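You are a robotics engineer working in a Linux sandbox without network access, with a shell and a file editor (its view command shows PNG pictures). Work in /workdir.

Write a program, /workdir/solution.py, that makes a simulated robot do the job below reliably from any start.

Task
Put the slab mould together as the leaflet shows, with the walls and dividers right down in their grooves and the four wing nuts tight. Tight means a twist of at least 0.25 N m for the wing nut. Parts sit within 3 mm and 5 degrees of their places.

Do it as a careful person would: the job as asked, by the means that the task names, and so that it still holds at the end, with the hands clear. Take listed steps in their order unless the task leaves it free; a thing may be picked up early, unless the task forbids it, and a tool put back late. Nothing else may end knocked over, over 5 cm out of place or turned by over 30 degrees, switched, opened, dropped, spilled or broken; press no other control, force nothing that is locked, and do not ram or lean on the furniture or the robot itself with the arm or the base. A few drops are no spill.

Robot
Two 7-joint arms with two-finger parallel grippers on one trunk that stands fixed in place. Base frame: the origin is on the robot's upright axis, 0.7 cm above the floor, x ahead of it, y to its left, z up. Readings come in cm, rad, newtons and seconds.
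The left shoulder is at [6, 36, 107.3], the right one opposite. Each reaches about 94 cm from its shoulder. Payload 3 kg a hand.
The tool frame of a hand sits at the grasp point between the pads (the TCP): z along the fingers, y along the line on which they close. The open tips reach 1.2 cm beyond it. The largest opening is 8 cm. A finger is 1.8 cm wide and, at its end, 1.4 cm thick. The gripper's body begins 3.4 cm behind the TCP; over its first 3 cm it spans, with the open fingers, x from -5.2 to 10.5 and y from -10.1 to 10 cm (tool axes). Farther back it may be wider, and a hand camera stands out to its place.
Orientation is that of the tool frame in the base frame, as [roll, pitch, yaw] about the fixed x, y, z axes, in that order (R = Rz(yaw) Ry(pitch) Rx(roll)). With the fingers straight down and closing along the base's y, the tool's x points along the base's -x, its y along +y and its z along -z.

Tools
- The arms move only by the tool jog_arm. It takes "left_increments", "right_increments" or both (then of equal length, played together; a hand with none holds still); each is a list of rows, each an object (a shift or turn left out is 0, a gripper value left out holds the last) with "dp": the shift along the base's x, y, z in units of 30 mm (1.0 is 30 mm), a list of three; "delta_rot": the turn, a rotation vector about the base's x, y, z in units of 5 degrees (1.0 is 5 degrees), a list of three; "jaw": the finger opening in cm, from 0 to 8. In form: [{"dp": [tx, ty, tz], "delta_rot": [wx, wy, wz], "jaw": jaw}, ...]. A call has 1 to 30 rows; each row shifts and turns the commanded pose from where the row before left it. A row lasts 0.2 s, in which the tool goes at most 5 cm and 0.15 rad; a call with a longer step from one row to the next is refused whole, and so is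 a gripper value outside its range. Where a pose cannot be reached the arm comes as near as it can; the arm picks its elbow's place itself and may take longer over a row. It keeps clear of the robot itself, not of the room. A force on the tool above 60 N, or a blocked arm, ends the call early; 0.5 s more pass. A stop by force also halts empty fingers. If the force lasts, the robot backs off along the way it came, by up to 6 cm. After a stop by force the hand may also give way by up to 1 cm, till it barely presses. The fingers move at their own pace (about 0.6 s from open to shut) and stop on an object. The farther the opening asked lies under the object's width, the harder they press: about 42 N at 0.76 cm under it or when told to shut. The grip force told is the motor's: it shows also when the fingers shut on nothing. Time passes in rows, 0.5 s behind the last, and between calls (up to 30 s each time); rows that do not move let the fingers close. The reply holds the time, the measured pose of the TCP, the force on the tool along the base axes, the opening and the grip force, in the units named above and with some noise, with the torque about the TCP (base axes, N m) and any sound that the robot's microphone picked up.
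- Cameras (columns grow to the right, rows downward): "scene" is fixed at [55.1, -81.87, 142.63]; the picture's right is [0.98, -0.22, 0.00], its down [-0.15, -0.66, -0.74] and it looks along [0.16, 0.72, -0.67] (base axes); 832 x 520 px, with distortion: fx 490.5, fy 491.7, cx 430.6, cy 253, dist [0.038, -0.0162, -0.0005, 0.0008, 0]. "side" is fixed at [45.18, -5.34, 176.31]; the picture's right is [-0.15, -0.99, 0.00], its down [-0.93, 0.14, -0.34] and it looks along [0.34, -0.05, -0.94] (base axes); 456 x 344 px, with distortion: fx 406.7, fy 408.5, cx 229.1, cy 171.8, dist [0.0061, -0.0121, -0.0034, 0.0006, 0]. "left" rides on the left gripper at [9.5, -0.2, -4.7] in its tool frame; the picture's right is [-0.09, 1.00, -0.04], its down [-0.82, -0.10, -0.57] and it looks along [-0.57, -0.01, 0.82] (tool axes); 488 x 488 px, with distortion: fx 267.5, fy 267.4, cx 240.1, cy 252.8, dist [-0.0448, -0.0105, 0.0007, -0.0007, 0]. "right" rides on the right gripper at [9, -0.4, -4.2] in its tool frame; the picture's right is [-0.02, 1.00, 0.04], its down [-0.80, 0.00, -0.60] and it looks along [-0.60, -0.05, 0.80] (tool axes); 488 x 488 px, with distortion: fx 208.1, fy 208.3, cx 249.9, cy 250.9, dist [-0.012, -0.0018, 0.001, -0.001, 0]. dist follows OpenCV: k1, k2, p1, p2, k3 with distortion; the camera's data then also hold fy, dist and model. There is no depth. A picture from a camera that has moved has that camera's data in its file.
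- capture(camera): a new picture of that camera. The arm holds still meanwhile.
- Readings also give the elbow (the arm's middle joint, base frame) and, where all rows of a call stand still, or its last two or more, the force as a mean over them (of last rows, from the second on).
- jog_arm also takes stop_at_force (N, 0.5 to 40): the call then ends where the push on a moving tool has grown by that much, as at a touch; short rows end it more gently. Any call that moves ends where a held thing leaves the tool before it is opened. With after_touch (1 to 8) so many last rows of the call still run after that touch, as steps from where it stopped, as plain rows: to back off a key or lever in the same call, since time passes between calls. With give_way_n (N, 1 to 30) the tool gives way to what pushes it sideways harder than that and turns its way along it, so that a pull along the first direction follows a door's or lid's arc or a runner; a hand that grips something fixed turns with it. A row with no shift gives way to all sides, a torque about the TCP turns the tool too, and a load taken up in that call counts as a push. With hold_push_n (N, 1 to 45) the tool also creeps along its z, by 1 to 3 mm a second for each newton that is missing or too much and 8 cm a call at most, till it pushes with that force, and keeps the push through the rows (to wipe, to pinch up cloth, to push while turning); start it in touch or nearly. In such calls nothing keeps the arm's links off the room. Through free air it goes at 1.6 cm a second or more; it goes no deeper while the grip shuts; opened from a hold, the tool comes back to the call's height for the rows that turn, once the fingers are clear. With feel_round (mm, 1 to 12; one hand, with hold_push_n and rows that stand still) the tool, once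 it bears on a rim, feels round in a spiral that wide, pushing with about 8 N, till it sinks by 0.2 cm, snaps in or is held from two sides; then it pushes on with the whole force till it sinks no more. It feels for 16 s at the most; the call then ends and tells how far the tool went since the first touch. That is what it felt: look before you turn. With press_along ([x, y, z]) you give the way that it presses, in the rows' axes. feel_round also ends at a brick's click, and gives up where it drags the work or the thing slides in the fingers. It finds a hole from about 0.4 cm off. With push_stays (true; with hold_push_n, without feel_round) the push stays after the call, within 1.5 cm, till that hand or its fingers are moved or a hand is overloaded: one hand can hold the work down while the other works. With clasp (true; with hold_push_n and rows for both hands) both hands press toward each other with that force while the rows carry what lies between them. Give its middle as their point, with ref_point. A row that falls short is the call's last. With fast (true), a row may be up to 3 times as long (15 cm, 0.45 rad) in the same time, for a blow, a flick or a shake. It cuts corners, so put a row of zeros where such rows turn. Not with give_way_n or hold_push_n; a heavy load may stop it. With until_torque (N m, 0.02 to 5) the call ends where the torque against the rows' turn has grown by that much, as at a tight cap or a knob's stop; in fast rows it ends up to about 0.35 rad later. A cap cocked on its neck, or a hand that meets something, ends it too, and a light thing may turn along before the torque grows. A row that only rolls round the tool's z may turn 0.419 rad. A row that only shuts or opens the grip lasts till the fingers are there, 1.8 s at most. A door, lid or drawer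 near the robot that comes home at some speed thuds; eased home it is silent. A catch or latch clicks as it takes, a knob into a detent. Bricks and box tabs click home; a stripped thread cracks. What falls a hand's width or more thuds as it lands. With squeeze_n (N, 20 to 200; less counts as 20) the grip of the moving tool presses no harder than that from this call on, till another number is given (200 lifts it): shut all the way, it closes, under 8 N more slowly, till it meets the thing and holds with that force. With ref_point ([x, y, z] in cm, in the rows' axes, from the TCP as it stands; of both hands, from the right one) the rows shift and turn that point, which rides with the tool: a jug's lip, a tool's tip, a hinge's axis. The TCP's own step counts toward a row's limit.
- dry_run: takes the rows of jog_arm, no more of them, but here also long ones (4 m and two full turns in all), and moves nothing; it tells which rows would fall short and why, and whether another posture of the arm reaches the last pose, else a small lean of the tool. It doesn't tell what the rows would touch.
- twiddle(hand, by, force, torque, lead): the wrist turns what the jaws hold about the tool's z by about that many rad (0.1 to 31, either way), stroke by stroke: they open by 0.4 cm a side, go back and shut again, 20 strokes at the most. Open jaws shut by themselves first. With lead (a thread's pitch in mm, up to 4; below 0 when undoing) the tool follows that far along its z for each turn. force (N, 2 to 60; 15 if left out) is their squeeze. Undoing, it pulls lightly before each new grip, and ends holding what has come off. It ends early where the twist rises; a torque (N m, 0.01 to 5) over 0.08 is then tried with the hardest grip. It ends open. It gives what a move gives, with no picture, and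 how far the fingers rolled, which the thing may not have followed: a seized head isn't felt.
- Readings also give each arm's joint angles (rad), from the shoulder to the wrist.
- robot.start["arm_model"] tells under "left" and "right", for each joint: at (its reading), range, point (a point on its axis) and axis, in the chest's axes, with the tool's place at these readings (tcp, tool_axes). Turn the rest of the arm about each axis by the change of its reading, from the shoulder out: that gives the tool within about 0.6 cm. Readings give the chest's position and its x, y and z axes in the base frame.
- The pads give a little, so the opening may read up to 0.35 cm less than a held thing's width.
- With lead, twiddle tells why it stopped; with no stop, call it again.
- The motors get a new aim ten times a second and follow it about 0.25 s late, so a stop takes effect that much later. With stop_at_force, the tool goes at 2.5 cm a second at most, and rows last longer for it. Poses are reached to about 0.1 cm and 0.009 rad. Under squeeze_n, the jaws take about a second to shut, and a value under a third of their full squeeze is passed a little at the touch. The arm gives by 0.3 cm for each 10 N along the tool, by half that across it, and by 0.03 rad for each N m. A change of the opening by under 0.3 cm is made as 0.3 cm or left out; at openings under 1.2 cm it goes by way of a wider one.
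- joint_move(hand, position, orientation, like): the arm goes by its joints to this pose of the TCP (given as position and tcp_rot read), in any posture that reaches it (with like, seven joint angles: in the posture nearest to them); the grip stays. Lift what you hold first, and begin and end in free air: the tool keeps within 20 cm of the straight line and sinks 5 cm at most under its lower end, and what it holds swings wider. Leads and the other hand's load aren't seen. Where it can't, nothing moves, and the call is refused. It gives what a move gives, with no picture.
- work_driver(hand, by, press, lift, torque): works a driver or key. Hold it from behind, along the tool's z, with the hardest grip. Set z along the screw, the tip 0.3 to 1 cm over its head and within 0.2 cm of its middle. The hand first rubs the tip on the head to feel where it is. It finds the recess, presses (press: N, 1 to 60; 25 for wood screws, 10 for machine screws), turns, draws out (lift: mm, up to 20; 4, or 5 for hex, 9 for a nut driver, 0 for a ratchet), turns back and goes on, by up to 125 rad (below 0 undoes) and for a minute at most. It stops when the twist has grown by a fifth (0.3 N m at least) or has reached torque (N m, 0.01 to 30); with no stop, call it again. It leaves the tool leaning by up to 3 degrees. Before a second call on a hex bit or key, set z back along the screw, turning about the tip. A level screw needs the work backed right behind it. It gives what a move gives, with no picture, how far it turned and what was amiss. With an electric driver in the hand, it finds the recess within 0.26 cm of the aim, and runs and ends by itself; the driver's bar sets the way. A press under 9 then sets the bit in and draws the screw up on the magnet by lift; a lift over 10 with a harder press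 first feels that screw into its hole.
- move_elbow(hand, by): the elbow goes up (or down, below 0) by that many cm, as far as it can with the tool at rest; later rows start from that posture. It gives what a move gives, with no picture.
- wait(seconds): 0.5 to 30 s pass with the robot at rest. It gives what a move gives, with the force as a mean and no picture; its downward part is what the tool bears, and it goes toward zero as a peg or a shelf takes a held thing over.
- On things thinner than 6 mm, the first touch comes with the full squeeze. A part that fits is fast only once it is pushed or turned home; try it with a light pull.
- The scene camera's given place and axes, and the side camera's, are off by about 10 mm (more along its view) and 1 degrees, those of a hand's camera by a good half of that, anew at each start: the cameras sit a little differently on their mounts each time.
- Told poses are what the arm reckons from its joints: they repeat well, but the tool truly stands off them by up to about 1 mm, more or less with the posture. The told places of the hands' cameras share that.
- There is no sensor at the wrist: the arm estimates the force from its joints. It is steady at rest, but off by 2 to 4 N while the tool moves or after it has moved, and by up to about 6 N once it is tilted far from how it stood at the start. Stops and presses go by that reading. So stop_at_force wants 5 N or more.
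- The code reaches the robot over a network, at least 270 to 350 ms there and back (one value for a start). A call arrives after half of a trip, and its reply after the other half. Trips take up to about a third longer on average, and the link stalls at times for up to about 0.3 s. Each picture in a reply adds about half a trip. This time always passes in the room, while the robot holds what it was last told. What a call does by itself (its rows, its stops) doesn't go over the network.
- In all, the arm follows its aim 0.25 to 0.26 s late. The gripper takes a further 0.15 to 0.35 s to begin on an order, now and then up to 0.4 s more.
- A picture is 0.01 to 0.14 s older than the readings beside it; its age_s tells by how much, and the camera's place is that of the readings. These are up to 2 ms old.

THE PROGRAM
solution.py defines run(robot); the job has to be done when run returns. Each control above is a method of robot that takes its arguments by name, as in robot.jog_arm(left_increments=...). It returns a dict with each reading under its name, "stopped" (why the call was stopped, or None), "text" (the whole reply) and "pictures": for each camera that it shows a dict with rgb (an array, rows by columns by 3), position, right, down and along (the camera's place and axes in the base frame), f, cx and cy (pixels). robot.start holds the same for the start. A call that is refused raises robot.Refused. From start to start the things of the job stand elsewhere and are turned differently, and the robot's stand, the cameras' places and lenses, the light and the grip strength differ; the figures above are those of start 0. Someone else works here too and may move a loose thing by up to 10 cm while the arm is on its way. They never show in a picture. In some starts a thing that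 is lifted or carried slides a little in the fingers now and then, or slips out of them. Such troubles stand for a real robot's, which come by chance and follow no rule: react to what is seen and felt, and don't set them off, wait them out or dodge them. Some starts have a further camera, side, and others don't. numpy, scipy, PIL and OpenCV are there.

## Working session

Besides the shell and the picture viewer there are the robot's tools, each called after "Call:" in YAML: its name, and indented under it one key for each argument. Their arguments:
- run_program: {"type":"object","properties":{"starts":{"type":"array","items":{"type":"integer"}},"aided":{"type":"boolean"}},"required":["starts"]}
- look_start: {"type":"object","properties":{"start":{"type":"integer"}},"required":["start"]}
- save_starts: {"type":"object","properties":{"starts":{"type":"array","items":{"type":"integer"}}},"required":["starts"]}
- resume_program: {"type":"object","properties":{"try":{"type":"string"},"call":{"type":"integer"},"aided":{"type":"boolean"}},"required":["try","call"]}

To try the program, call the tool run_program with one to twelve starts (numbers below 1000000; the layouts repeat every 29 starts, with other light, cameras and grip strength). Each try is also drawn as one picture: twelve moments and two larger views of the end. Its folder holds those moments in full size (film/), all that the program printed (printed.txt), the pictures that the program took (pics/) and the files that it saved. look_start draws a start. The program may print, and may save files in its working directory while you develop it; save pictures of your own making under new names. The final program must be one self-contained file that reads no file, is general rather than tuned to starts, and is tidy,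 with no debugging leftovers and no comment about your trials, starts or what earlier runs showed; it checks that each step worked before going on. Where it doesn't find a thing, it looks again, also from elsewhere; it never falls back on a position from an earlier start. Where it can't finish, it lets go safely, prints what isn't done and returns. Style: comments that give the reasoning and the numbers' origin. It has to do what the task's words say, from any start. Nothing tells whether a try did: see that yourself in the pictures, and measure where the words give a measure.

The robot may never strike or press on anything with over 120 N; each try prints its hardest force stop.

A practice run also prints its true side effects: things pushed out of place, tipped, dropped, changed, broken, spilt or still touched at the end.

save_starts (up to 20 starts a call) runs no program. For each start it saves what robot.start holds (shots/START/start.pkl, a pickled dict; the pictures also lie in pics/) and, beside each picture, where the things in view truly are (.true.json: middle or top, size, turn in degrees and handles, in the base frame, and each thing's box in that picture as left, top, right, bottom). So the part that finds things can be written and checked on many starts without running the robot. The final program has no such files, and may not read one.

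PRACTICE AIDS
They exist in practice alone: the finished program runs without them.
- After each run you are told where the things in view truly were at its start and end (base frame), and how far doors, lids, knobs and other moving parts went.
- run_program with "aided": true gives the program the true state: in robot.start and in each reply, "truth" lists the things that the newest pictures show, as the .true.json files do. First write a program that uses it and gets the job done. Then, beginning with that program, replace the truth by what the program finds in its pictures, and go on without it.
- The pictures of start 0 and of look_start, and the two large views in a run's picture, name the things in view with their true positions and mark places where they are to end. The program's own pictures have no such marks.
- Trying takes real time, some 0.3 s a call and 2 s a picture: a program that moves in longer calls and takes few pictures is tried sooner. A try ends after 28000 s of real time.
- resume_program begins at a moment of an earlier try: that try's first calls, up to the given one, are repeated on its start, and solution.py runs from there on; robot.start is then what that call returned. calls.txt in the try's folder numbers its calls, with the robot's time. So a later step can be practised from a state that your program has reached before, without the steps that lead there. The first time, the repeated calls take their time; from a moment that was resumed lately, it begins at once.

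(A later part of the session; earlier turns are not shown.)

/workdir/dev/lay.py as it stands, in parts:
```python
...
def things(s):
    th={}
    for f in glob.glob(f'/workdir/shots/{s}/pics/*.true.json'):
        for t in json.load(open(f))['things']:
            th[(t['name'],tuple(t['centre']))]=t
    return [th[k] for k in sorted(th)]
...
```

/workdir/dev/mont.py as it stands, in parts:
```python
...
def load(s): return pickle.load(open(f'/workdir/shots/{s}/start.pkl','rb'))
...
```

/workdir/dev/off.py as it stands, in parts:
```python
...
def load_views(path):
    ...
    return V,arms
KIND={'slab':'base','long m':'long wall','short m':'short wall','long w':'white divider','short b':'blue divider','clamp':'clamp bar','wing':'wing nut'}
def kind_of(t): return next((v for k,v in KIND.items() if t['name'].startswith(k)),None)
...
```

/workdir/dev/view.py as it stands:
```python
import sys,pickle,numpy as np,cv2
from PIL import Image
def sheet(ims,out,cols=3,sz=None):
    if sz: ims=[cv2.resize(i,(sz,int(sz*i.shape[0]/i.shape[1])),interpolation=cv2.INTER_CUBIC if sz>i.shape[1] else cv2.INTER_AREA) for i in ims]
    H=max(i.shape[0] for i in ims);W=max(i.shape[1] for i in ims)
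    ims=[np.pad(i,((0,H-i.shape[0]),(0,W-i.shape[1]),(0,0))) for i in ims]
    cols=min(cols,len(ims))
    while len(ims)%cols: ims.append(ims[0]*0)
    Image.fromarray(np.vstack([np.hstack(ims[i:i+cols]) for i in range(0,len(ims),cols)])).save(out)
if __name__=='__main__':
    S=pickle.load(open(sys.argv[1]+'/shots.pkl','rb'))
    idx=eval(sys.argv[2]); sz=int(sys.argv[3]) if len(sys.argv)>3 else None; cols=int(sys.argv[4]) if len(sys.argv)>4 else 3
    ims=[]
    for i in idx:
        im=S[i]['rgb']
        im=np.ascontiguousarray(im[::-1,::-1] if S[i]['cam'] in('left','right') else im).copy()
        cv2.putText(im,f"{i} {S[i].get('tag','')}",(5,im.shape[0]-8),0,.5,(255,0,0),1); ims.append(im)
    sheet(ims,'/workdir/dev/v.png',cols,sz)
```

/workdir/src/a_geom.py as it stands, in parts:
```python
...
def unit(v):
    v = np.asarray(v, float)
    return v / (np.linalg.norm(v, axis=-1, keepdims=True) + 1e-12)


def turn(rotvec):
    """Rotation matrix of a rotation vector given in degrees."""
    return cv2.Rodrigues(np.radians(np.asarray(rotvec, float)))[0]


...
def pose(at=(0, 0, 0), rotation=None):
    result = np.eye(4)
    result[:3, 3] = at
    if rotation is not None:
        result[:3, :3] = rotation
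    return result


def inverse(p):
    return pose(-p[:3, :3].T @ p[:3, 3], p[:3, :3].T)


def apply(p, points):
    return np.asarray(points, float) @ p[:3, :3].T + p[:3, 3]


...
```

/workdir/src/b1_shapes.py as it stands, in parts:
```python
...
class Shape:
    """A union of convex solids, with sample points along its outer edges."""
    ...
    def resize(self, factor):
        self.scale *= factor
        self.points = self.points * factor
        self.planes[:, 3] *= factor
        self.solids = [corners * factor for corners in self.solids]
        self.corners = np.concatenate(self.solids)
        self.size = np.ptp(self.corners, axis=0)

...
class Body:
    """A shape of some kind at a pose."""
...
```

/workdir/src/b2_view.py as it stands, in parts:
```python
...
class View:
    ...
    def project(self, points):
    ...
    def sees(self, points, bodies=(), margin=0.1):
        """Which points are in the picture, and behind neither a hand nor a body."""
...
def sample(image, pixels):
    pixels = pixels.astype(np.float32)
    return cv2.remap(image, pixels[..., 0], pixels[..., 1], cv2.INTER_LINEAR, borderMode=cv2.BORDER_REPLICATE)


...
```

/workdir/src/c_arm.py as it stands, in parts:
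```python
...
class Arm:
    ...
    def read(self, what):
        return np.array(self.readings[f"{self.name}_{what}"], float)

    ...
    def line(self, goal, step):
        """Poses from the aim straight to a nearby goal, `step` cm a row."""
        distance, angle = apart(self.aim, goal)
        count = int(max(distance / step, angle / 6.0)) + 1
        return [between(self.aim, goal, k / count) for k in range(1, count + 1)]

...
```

View /workdir/dev/v.png

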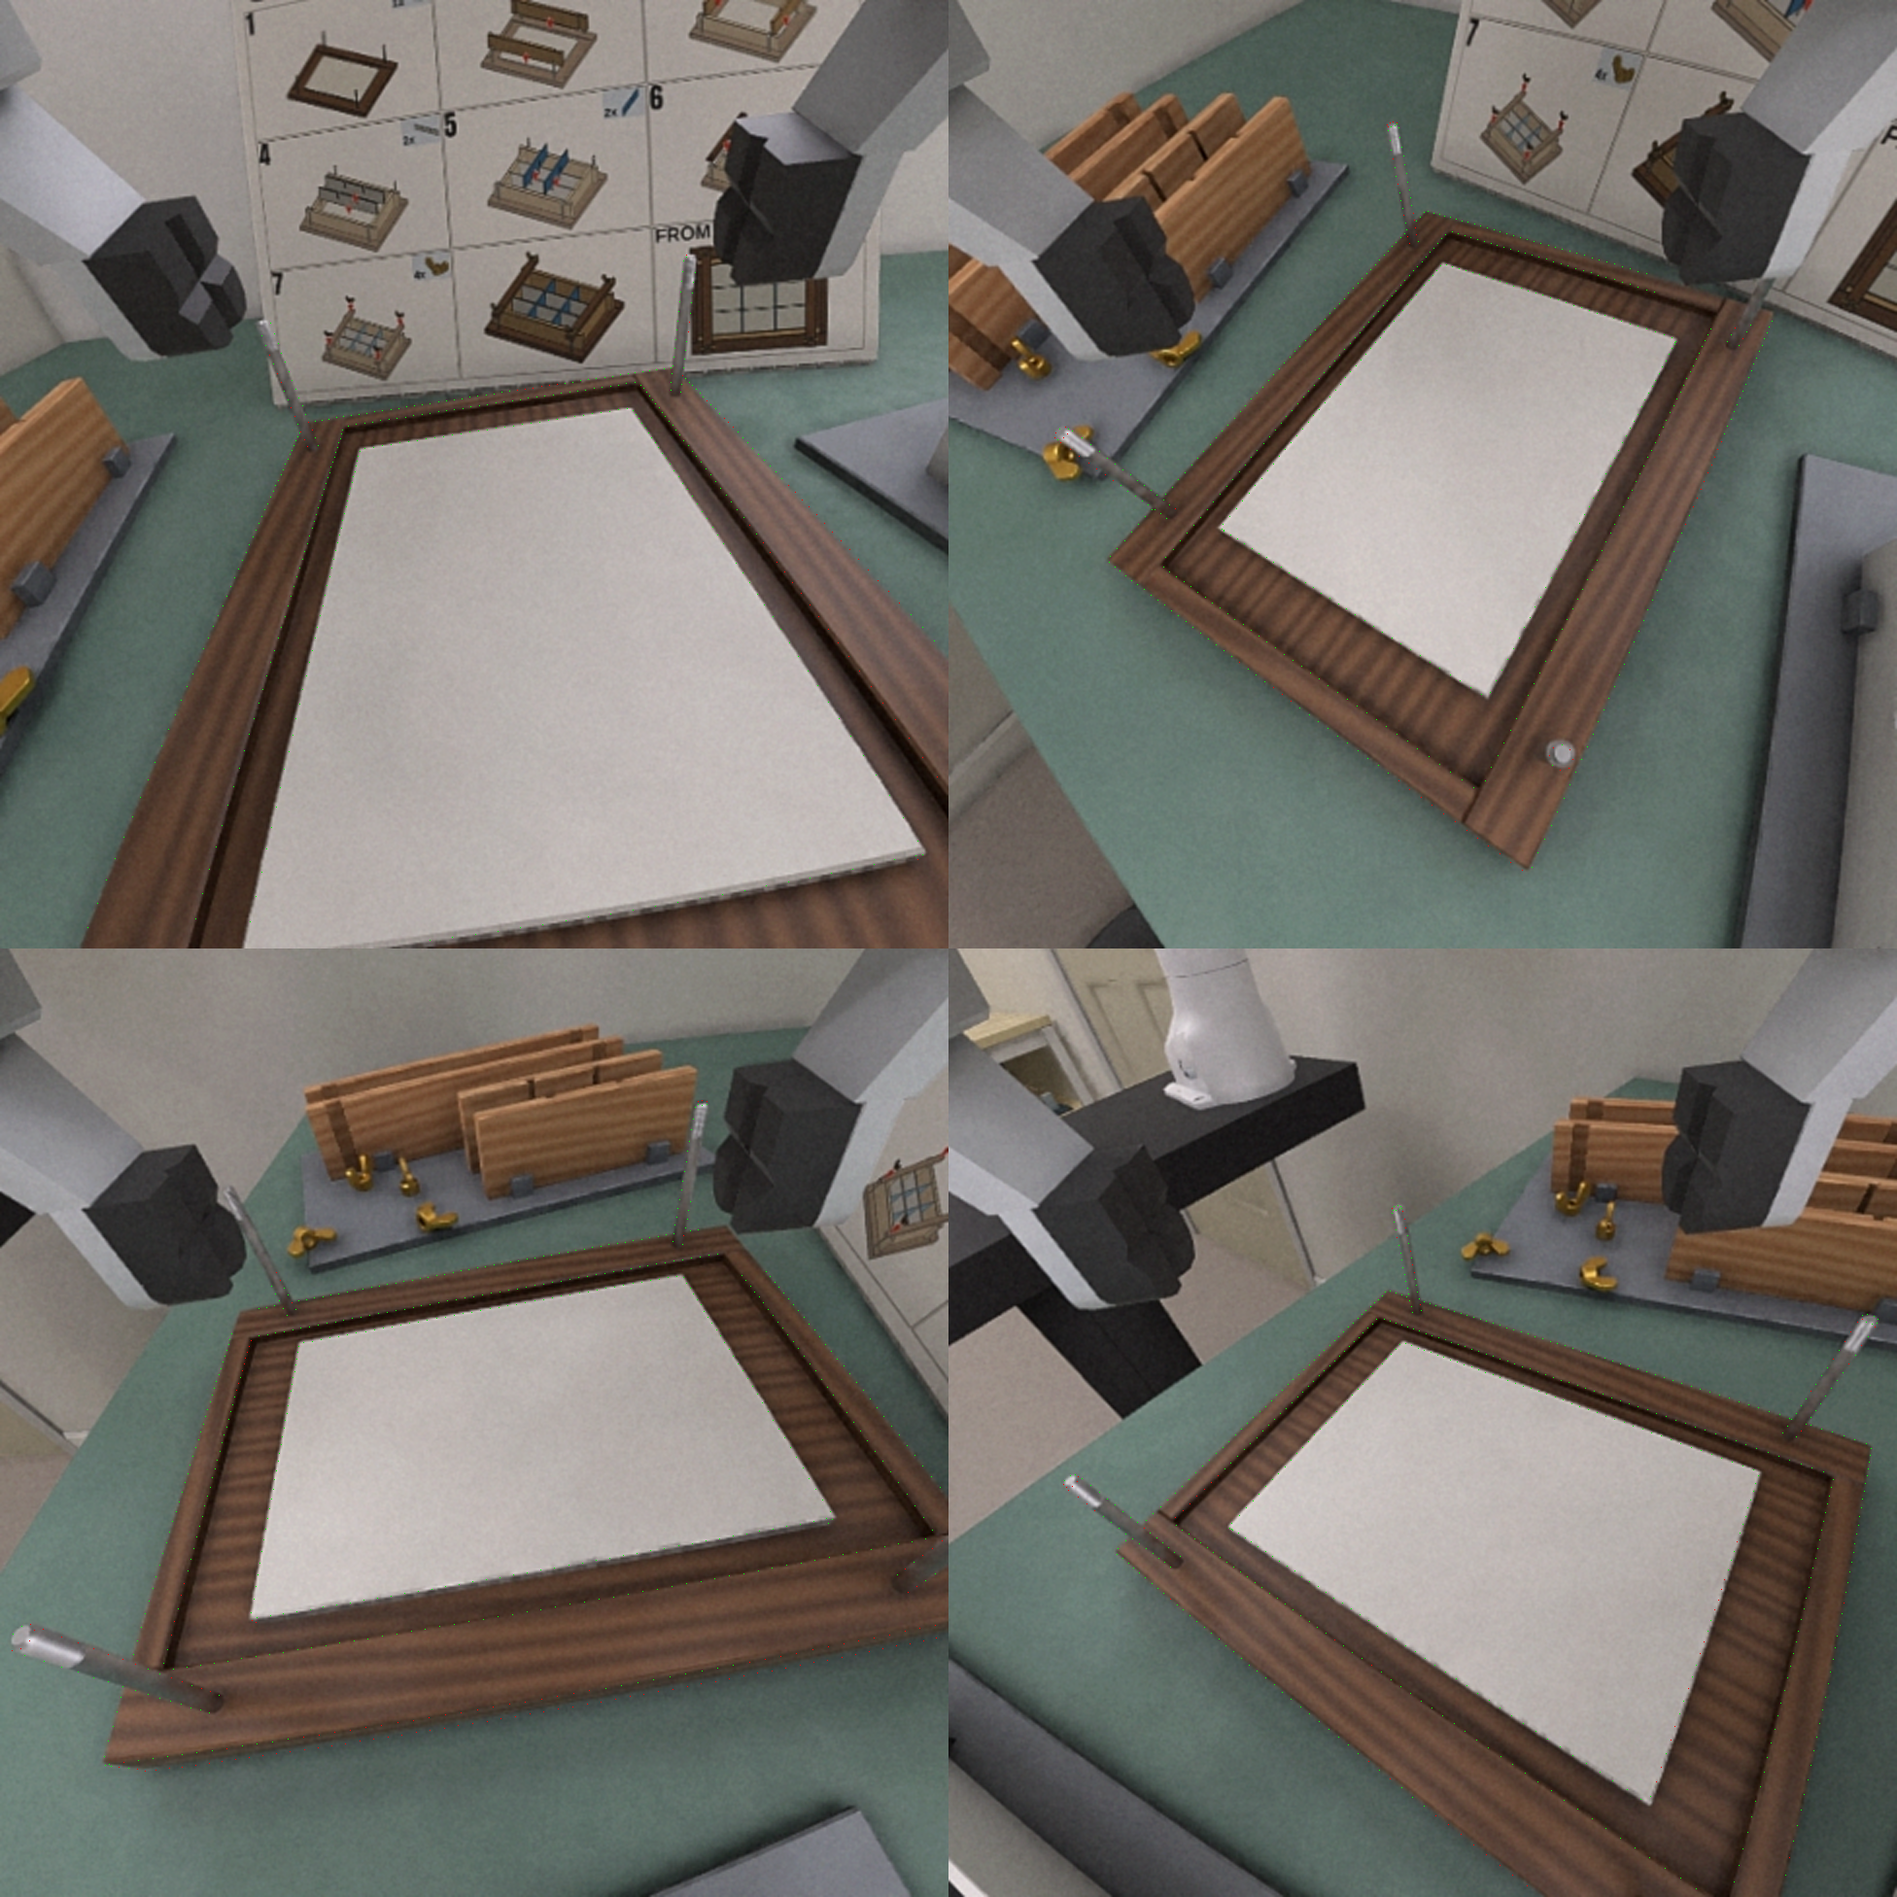

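```bash
cd /workdir && cat > /tmp/t.py <<'E'
exec(open('/workdir/dev/off.py').read())
cal=pickle.load(open('/tmp/cal.pkl','rb'))
# cross-section vote: edge strength accumulated in the (u,z) plane
res=.02
ims=[]
acc={}
for s in (0,1,3,6,7,10,12,13,14,16,25):
    V,arms=load_views(f'runs/010_start{s}')
    for v in V:
        v.arm.mount,T,sc=cal[s,v.arm.name]; sc=[t for t in things(s) if kind_of(t)=='base'][0]['size'][0]/29.6
        eye=apply(inverse(T),v.pose[:3,3])
        if np.linalg.norm(eye)>32: continue
        for ax,(u0,u1) in ((0,(10,15.5)),(1,(7,12.5))):
          for sg in (1,-1):
            us=np.arange(u0,u1,res); zs=np.arange(1,-2.8,-res); tot=0;n=0
            for t in np.linspace(-6,6,9):
                P=np.zeros((len(zs),len(us),3)); P[...,ax]=sg*us; P[...,1-ax]=t; P[...,2]=zs[:,None]
                W=apply(T,P*sc)
                if not v.sees(W[[0,0,-1,-1,50],[0,-1,0,-1,130]]).all(): continue
                q=v.project(W).astype('f'); tot=tot+cv2.remap(v.light,q[...,0],q[...,1],cv2.INTER_CUBIC);n+=1
            if n<4: continue
            c=tot/n; g=np.sqrt(sum(ndimage.gaussian_gradient_magnitude(c[...,k],1)**2 for k in range(3)))/(ndimage.gaussian_filter(c.mean(2),20)+.02)
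            acc[ax]=acc.get(ax,0)+np.minimum(g,.3)**1.5
for ax,u0 in ((0,10),(1,7)):
    im=cv2.resize((acc[ax]/acc[ax].max())**.6*255,None,fx=5,fy=5,interpolation=cv2.INTER_CUBIC).clip(0,255).astype('uint8'); im=cv2.applyColorMap(im,cv2.COLORMAP_TURBO)[...,::-1].copy()
    for u in np.arange(u0,u0+5.5,.5):
        for z in np.arange(1,-2.8,-.5): cv2.circle(im,(int((u-u0)*250+2),int((1-z)*250+2)),2,(255,255,255),-1)
    a=acc[ax]; m=(a==ndimage.maximum_filter(a,9))&(a>a.max()*.12)
    print(ax,[(round(u0+j*res,2),round(1-i*res,2),round(float(a[i,j]/a.max()),2)) for i,j in np.argwhere(m).tolist()])
    ims.append(im)
sheet(ims,'dev/v.png',2,900)
E
python3 /tmp/t.py
```

```text
0 [(11.88, 0.94, 0.14), (12.52, 0.86, 0.19), (12.92, 0.86, 0.15), (14.7, 0.04, 0.24), (10.56, 0.0, 1.0), (13.56, -0.1, 0.44), (13.5, -0.58, 0.29), (14.76, -0.78, 0.13), (14.62, -1.12, 0.16), (14.4, -1.14, 0.15), (14.8, -1.3, 0.17), (14.58, -1.32, 0.16), (15.1, -1.48, 0.16), (14.8, -1.66, 0.16), (15.26, -2.16, 0.14), (15.14, -2.6, 0.14), (13.22, -2.62, 0.12), (14.5, -2.7, 0.13), (13.38, -2.74, 0.13), (14.72, -2.74, 0.12)]
1 [(7.42, 0.94, 0.16), (8.06, 0.94, 0.23), (7.72, 0.8, 0.22), (11.5, 0.04, 0.19), (7.58, -0.04, 1.0), (8.94, -0.06, 0.35), (8.8, -0.44, 0.13), (8.94, -0.64, 0.13), (8.66, -0.76, 0.14), (9.16, -1.06, 0.16), (8.5, -1.18, 0.14), (9.32, -1.22, 0.15), (8.4, -1.42, 0.13), (9.8, -1.46, 0.14), (10.0, -1.76, 0.14), (10.92, -2.48, 0.13), (11.04, -2.6, 0.13), (11.22, -2.74, 0.12), (11.34, -2.74, 0.13)]
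```

View /workdir/dev/v.png

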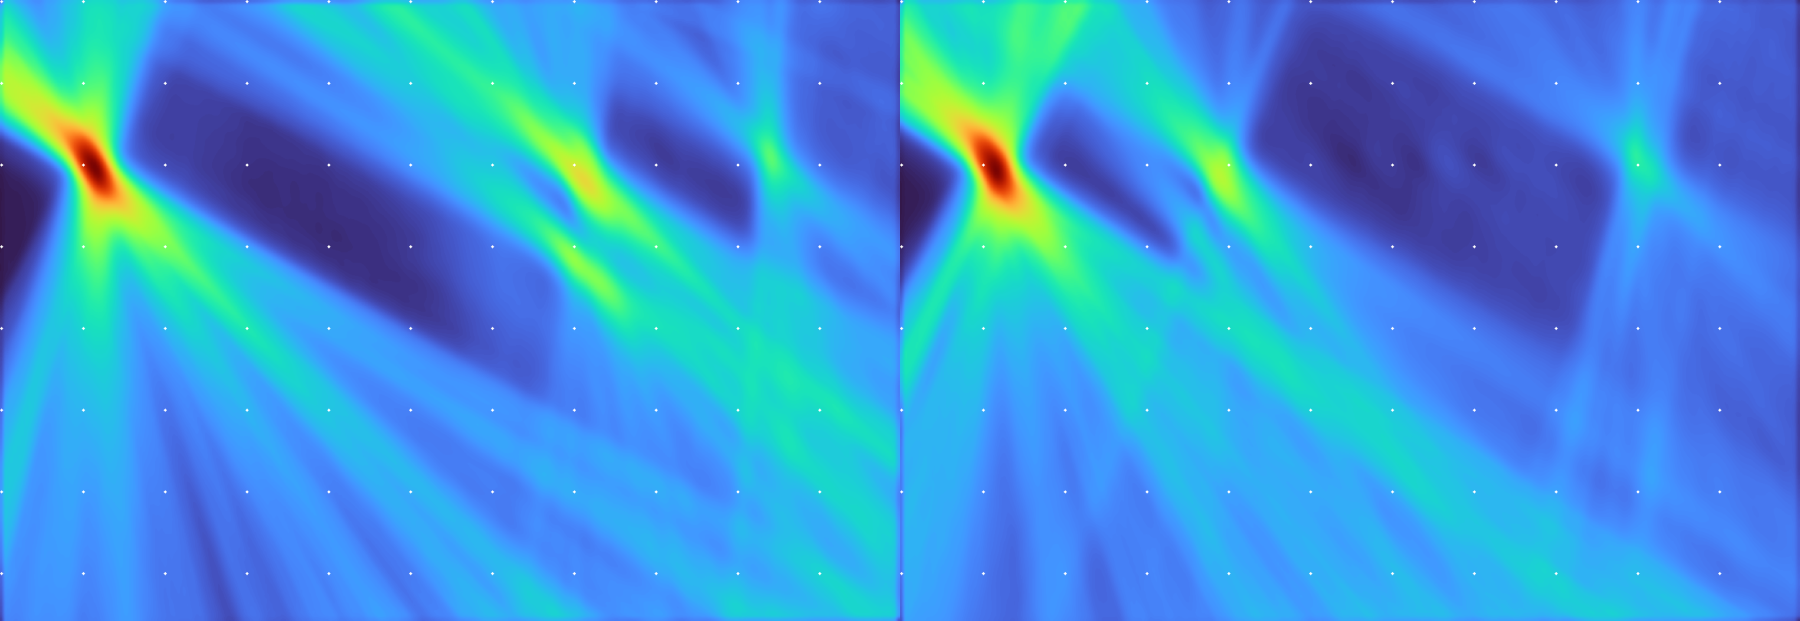

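```bash
cd /workdir && cat > /tmp/t.py <<'E'
exec(open('/workdir/dev/off.py').read())
cal=pickle.load(open('/tmp/cal.pkl','rb'))
col={'long wall':(255,160,0),'short wall':(255,160,0),'white divider':(0,0,0),'blue divider':(0,0,255),'clamp bar':(255,0,0),'wing nut':(200,200,0),'rim':(130,0,130),'table':(0,160,0),'board':(130,130,130)}
ims=[]
for s in (0,1,3,6,7,10,12,13,14,16,25):
    V,arms=load_views(f'runs/010_start{s}')
    TT=things(s)
    for h in arms:
        arms[h].mount,T,sc=cal[s,h]
        vs=[v for v in V if v.arm.name==h]
        bodies=[Body(kind_of(t),Shape(SOLIDS[kind_of(t)],sc),pose(t['centre'],turn(t['yaw']*Z))) for t in TT if kind_of(t) not in(None,'base') and not t['tilt']]
        def cols(P):
            o=[]
            for v in vs:
                ok=v.sees(P+.15*Z,bodies,0)&(unit(v.pose[:3,3]-P)[:,2]>.75)
                if ok.any(): o.append(sample(v.light,v.project(P[ok])[None])[0])
            return np.concatenate(o) if o else np.zeros((0,3))
        g=np.array([(x,y,0) for x in range(-8,9,4) for y in (-5,0,5)])
        white=np.median(cols(apply(T,g)),0)
        D=[('rim',cols(apply(T,[(x,y,0) for x in range(-8,9,2) for y in (-10,10)]))),('table',cols(T[:3,3]+np.array([(-19,y,-2.2) for y in range(-8,9,1)])))]
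        for t in TT:
            if 'board' in t['name']: D.append(('board',cols(apply(pose(t['centre'],turn(t['yaw']*Z)),[(x,y,0) for x in(-9,-3,3,9) for y in range(-14,15,4)]))))
        for b in bodies:
            L,W,H=b.shape.size
            D.append((b.kind,cols(apply(b.pose,[(x*L,0,H/2) for x in (-.35,-.25,-.1,0,.1,.25,.35)] if b.kind!='wing nut' else [(0,.52,-.15),(0,-.52,-.15),(1.2,0,.9),(-1.2,0,.9)]))))
        im=np.full((200,400,3),255,np.uint8)
        cv2.line(im,(70,0),(70,200),(200,200,255));cv2.line(im,(0,140),(200,140),(200,200,255));cv2.line(im,(200,30),(400,30),(200,200,255));cv2.line(im,(270,0),(270,200),(200,200,255)); cv2.rectangle(im,(0,0),(400,200),(0,0,0))
        med={}
        for k,c in D:
            c=np.log(c/white+.004)/2.2; a=c[:,0]-c[:,1]; bb=c[:,1]-c[:,2]; l=c.max(1)
            med.setdefault(k.split()[-1] if 'wall' in k else k,[]).append(np.c_[a,bb,l])
            for x,y,z in zip(a,bb,l):
                cv2.circle(im,(int(70+x*130),int(140-y*130)),1,col[k],-1); cv2.circle(im,(int(270+(x+y)*70),int(30-z*100)),1,col[k],-1)
        print(s,h[0],(white**(1/2.2)*255).round(),' '.join('%s %s'%(k[:5],np.median(np.concatenate(m),0).round(2)) for k,m in med.items() if len(np.concatenate(m))>5))
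        cv2.putText(im,f'{s}{h[0]}',(3,15),0,.5,(0,0,0)); ims.append(im)
sheet(ims,'dev/v.png',4)
E
python3 /tmp/t.py
```

```text
0 l [223. 233. 212.] rim [ 0.27  0.2  -0.58] table [-0.23  0.17 -0.5 ] wall [ 0.21  0.34 -0.2 ] wing  [ 0.21  0.7  -0.3 ]
0 r [213. 214. 219.] rim [ 0.34  0.22 -0.63] table [-0.25  0.19 -0.51] board [-0.04 -0.07 -0.65] clamp [ 0.24  0.23 -0.6 ] wall [ 0.22  0.34 -0.11] white [-0.01 -0.02  0.02] blue  [-0.54 -0.16 -0.21] wing  [ 0.2   0.6  -0.31]
1 l [235. 222. 216.] rim [ 0.3   0.1  -0.63] table [-0.18  0.13 -0.52] board [-0.   -0.02 -0.92] wall [ 0.18  0.3  -0.25] white [-0.    0.   -0.14] wing  [ 0.18  0.39 -0.39]
1 r [221. 229. 214.] rim [ 0.31  0.1  -0.68] table [-0.21  0.14 -0.47] board [-0.04 -0.06 -0.75] clamp [ 0.24  0.13 -0.72] wall [ 0.19  0.34 -0.26] white [-0.   -0.01 -0.06] blue  [-0.37 -0.25 -0.3 ]
3 l [160. 167. 160.] rim [ 0.24  0.18 -0.68] table [-0.19  0.04 -0.41] board [-0.03 -0.06 -0.77] wall [ 0.26  0.36 -0.18] wing  [ 0.19  0.59 -0.29]
3 r [194. 187. 185.] rim [ 0.25  0.18 -0.64] table [-0.21  0.05 -0.37] board [-0.03 -0.06 -0.79] clamp [ 0.22  0.14 -0.57] white [-0.01 -0.01  0.23] blue  [-0.51 -0.22 -0.02]
6 l [216. 215. 211.] rim [ 0.27  0.13 -0.65] table [-0.15  0.1  -0.37] board [-0.03 -0.05 -0.73] wall [ 0.16  0.28 -0.25] wing  [ 0.16  0.58 -0.48]
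6 r [209. 198. 189.] rim [ 0.3   0.19 -0.66] table [-0.17  0.11 -0.33] board [-0.03 -0.05 -0.6 ] clamp [ 0.24  0.14 -0.52] white [-0.02 -0.03  0.11] blue  [-0.52 -0.2  -0.1 ]
7 l [183. 198. 198.] rim [ 0.22  0.19 -0.61] table [-0.23  0.06 -0.51] wall [ 0.25  0.33 -0.18] wing  [ 0.28  0.59 -0.25]
7 r [176. 169. 171.] rim [ 0.24  0.27 -0.62] table [-0.23  0.05 -0.44] board [-0.05 -0.09 -0.5 ] clamp [ 0.24  0.19 -0.5 ] white [-0.02 -0.02  0.27] blue  [-0.48 -0.16 -0.06]
10 l [200. 216. 208.] rim [ 0.31  0.1  -0.58] table [-0.2   0.11 -0.13] board [-0.03 -0.06 -0.39] wall [ 0.23  0.3  -0.17] white [-0.01 -0.01 -0.2 ] wing  [ 0.21  0.45 -0.44]
10 r [175. 180. 172.] rim [ 0.4   0.25 -0.56] table [-0.24  0.12 -0.16] board [-0.02 -0.08 -0.47] clamp [ 0.3   0.21 -0.5 ] white [ 0.01 -0.02  0.07] blue  [-0.5  -0.38 -0.01]
12 l [251. 229. 235.] rim [ 0.23  0.23 -0.65] table [-0.18  0.01 -0.42] board [-0.02 -0.04 -0.66] wall [ 0.2   0.36 -0.33] wing  [ 0.16  0.48 -0.38]
12 r [230. 212. 202.] rim [ 0.26  0.29 -0.73] table [-0.2   0.01 -0.36] clamp [ 0.2   0.19 -0.52] white [-0.03 -0.02 -0.02] blue  [-0.38 -0.24 -0.19]
13 l [210. 195. 200.] rim [ 0.29  0.11 -0.67] table [-0.22  0.03 -0.44] board [-0.02 -0.05 -0.47] wall [ 0.15  0.38 -0.31] wing  [ 0.14  0.69 -0.32]
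13 r [172. 153. 157.] rim [ 0.33  0.09 -0.67] table [-0.24  0.05 -0.53] clamp [ 0.24  0.08 -0.53] white [-0.03 -0.01  0.08] blue  [-0.51 -0.27 -0.1 ]
14 l [213. 209. 206.] rim [ 0.37  0.09 -0.62] table [-0.18  0.11 -0.32] board [-0.03 -0.05 -0.61] wall [ 0.2   0.28 -0.17] wing  [ 0.2   0.39 -0.47]
14 r [186. 180. 189.] rim [ 0.36  0.19 -0.67] table [-0.2   0.09 -0.39] clamp [ 0.2   0.17 -0.61] white [-0.01  0.    0.22] blue  [-0.45 -0.22 -0.01]
16 l [226. 207. 219.] rim [ 0.32  0.12 -0.64] table [-0.24  0.16 -0.46] board [-0.04 -0.05 -0.72] wall [ 0.18  0.2  -0.35] wing  [ 0.12  0.41 -0.45]
16 r [219. 226. 220.] rim [ 0.39  0.12 -0.68] table [-0.3   0.21 -0.47] board [-0.06 -0.06 -0.48] clamp [ 0.25  0.18 -0.54] wall [ 0.24  0.23 -0.29] white [-0.01 -0.02  0.1 ] blue  [-0.53 -0.22 -0.16]
25 l [214. 214. 202.] rim [ 0.3   0.11 -0.74] table [-0.21  0.05 -0.5 ] board [-0.04 -0.05 -0.63] wall [ 0.21  0.2  -0.22] wing  [ 0.2   0.38 -0.23]
25 r [207. 210. 198.] rim [ 0.33  0.18 -0.59] table [-0.23  0.03 -0.43] board [-0.04 -0.08 -0.69] clamp [ 0.31  0.14 -0.58] white [-0.01 -0.03  0.03] blue  [-0.54 -0.29 -0.19]
```

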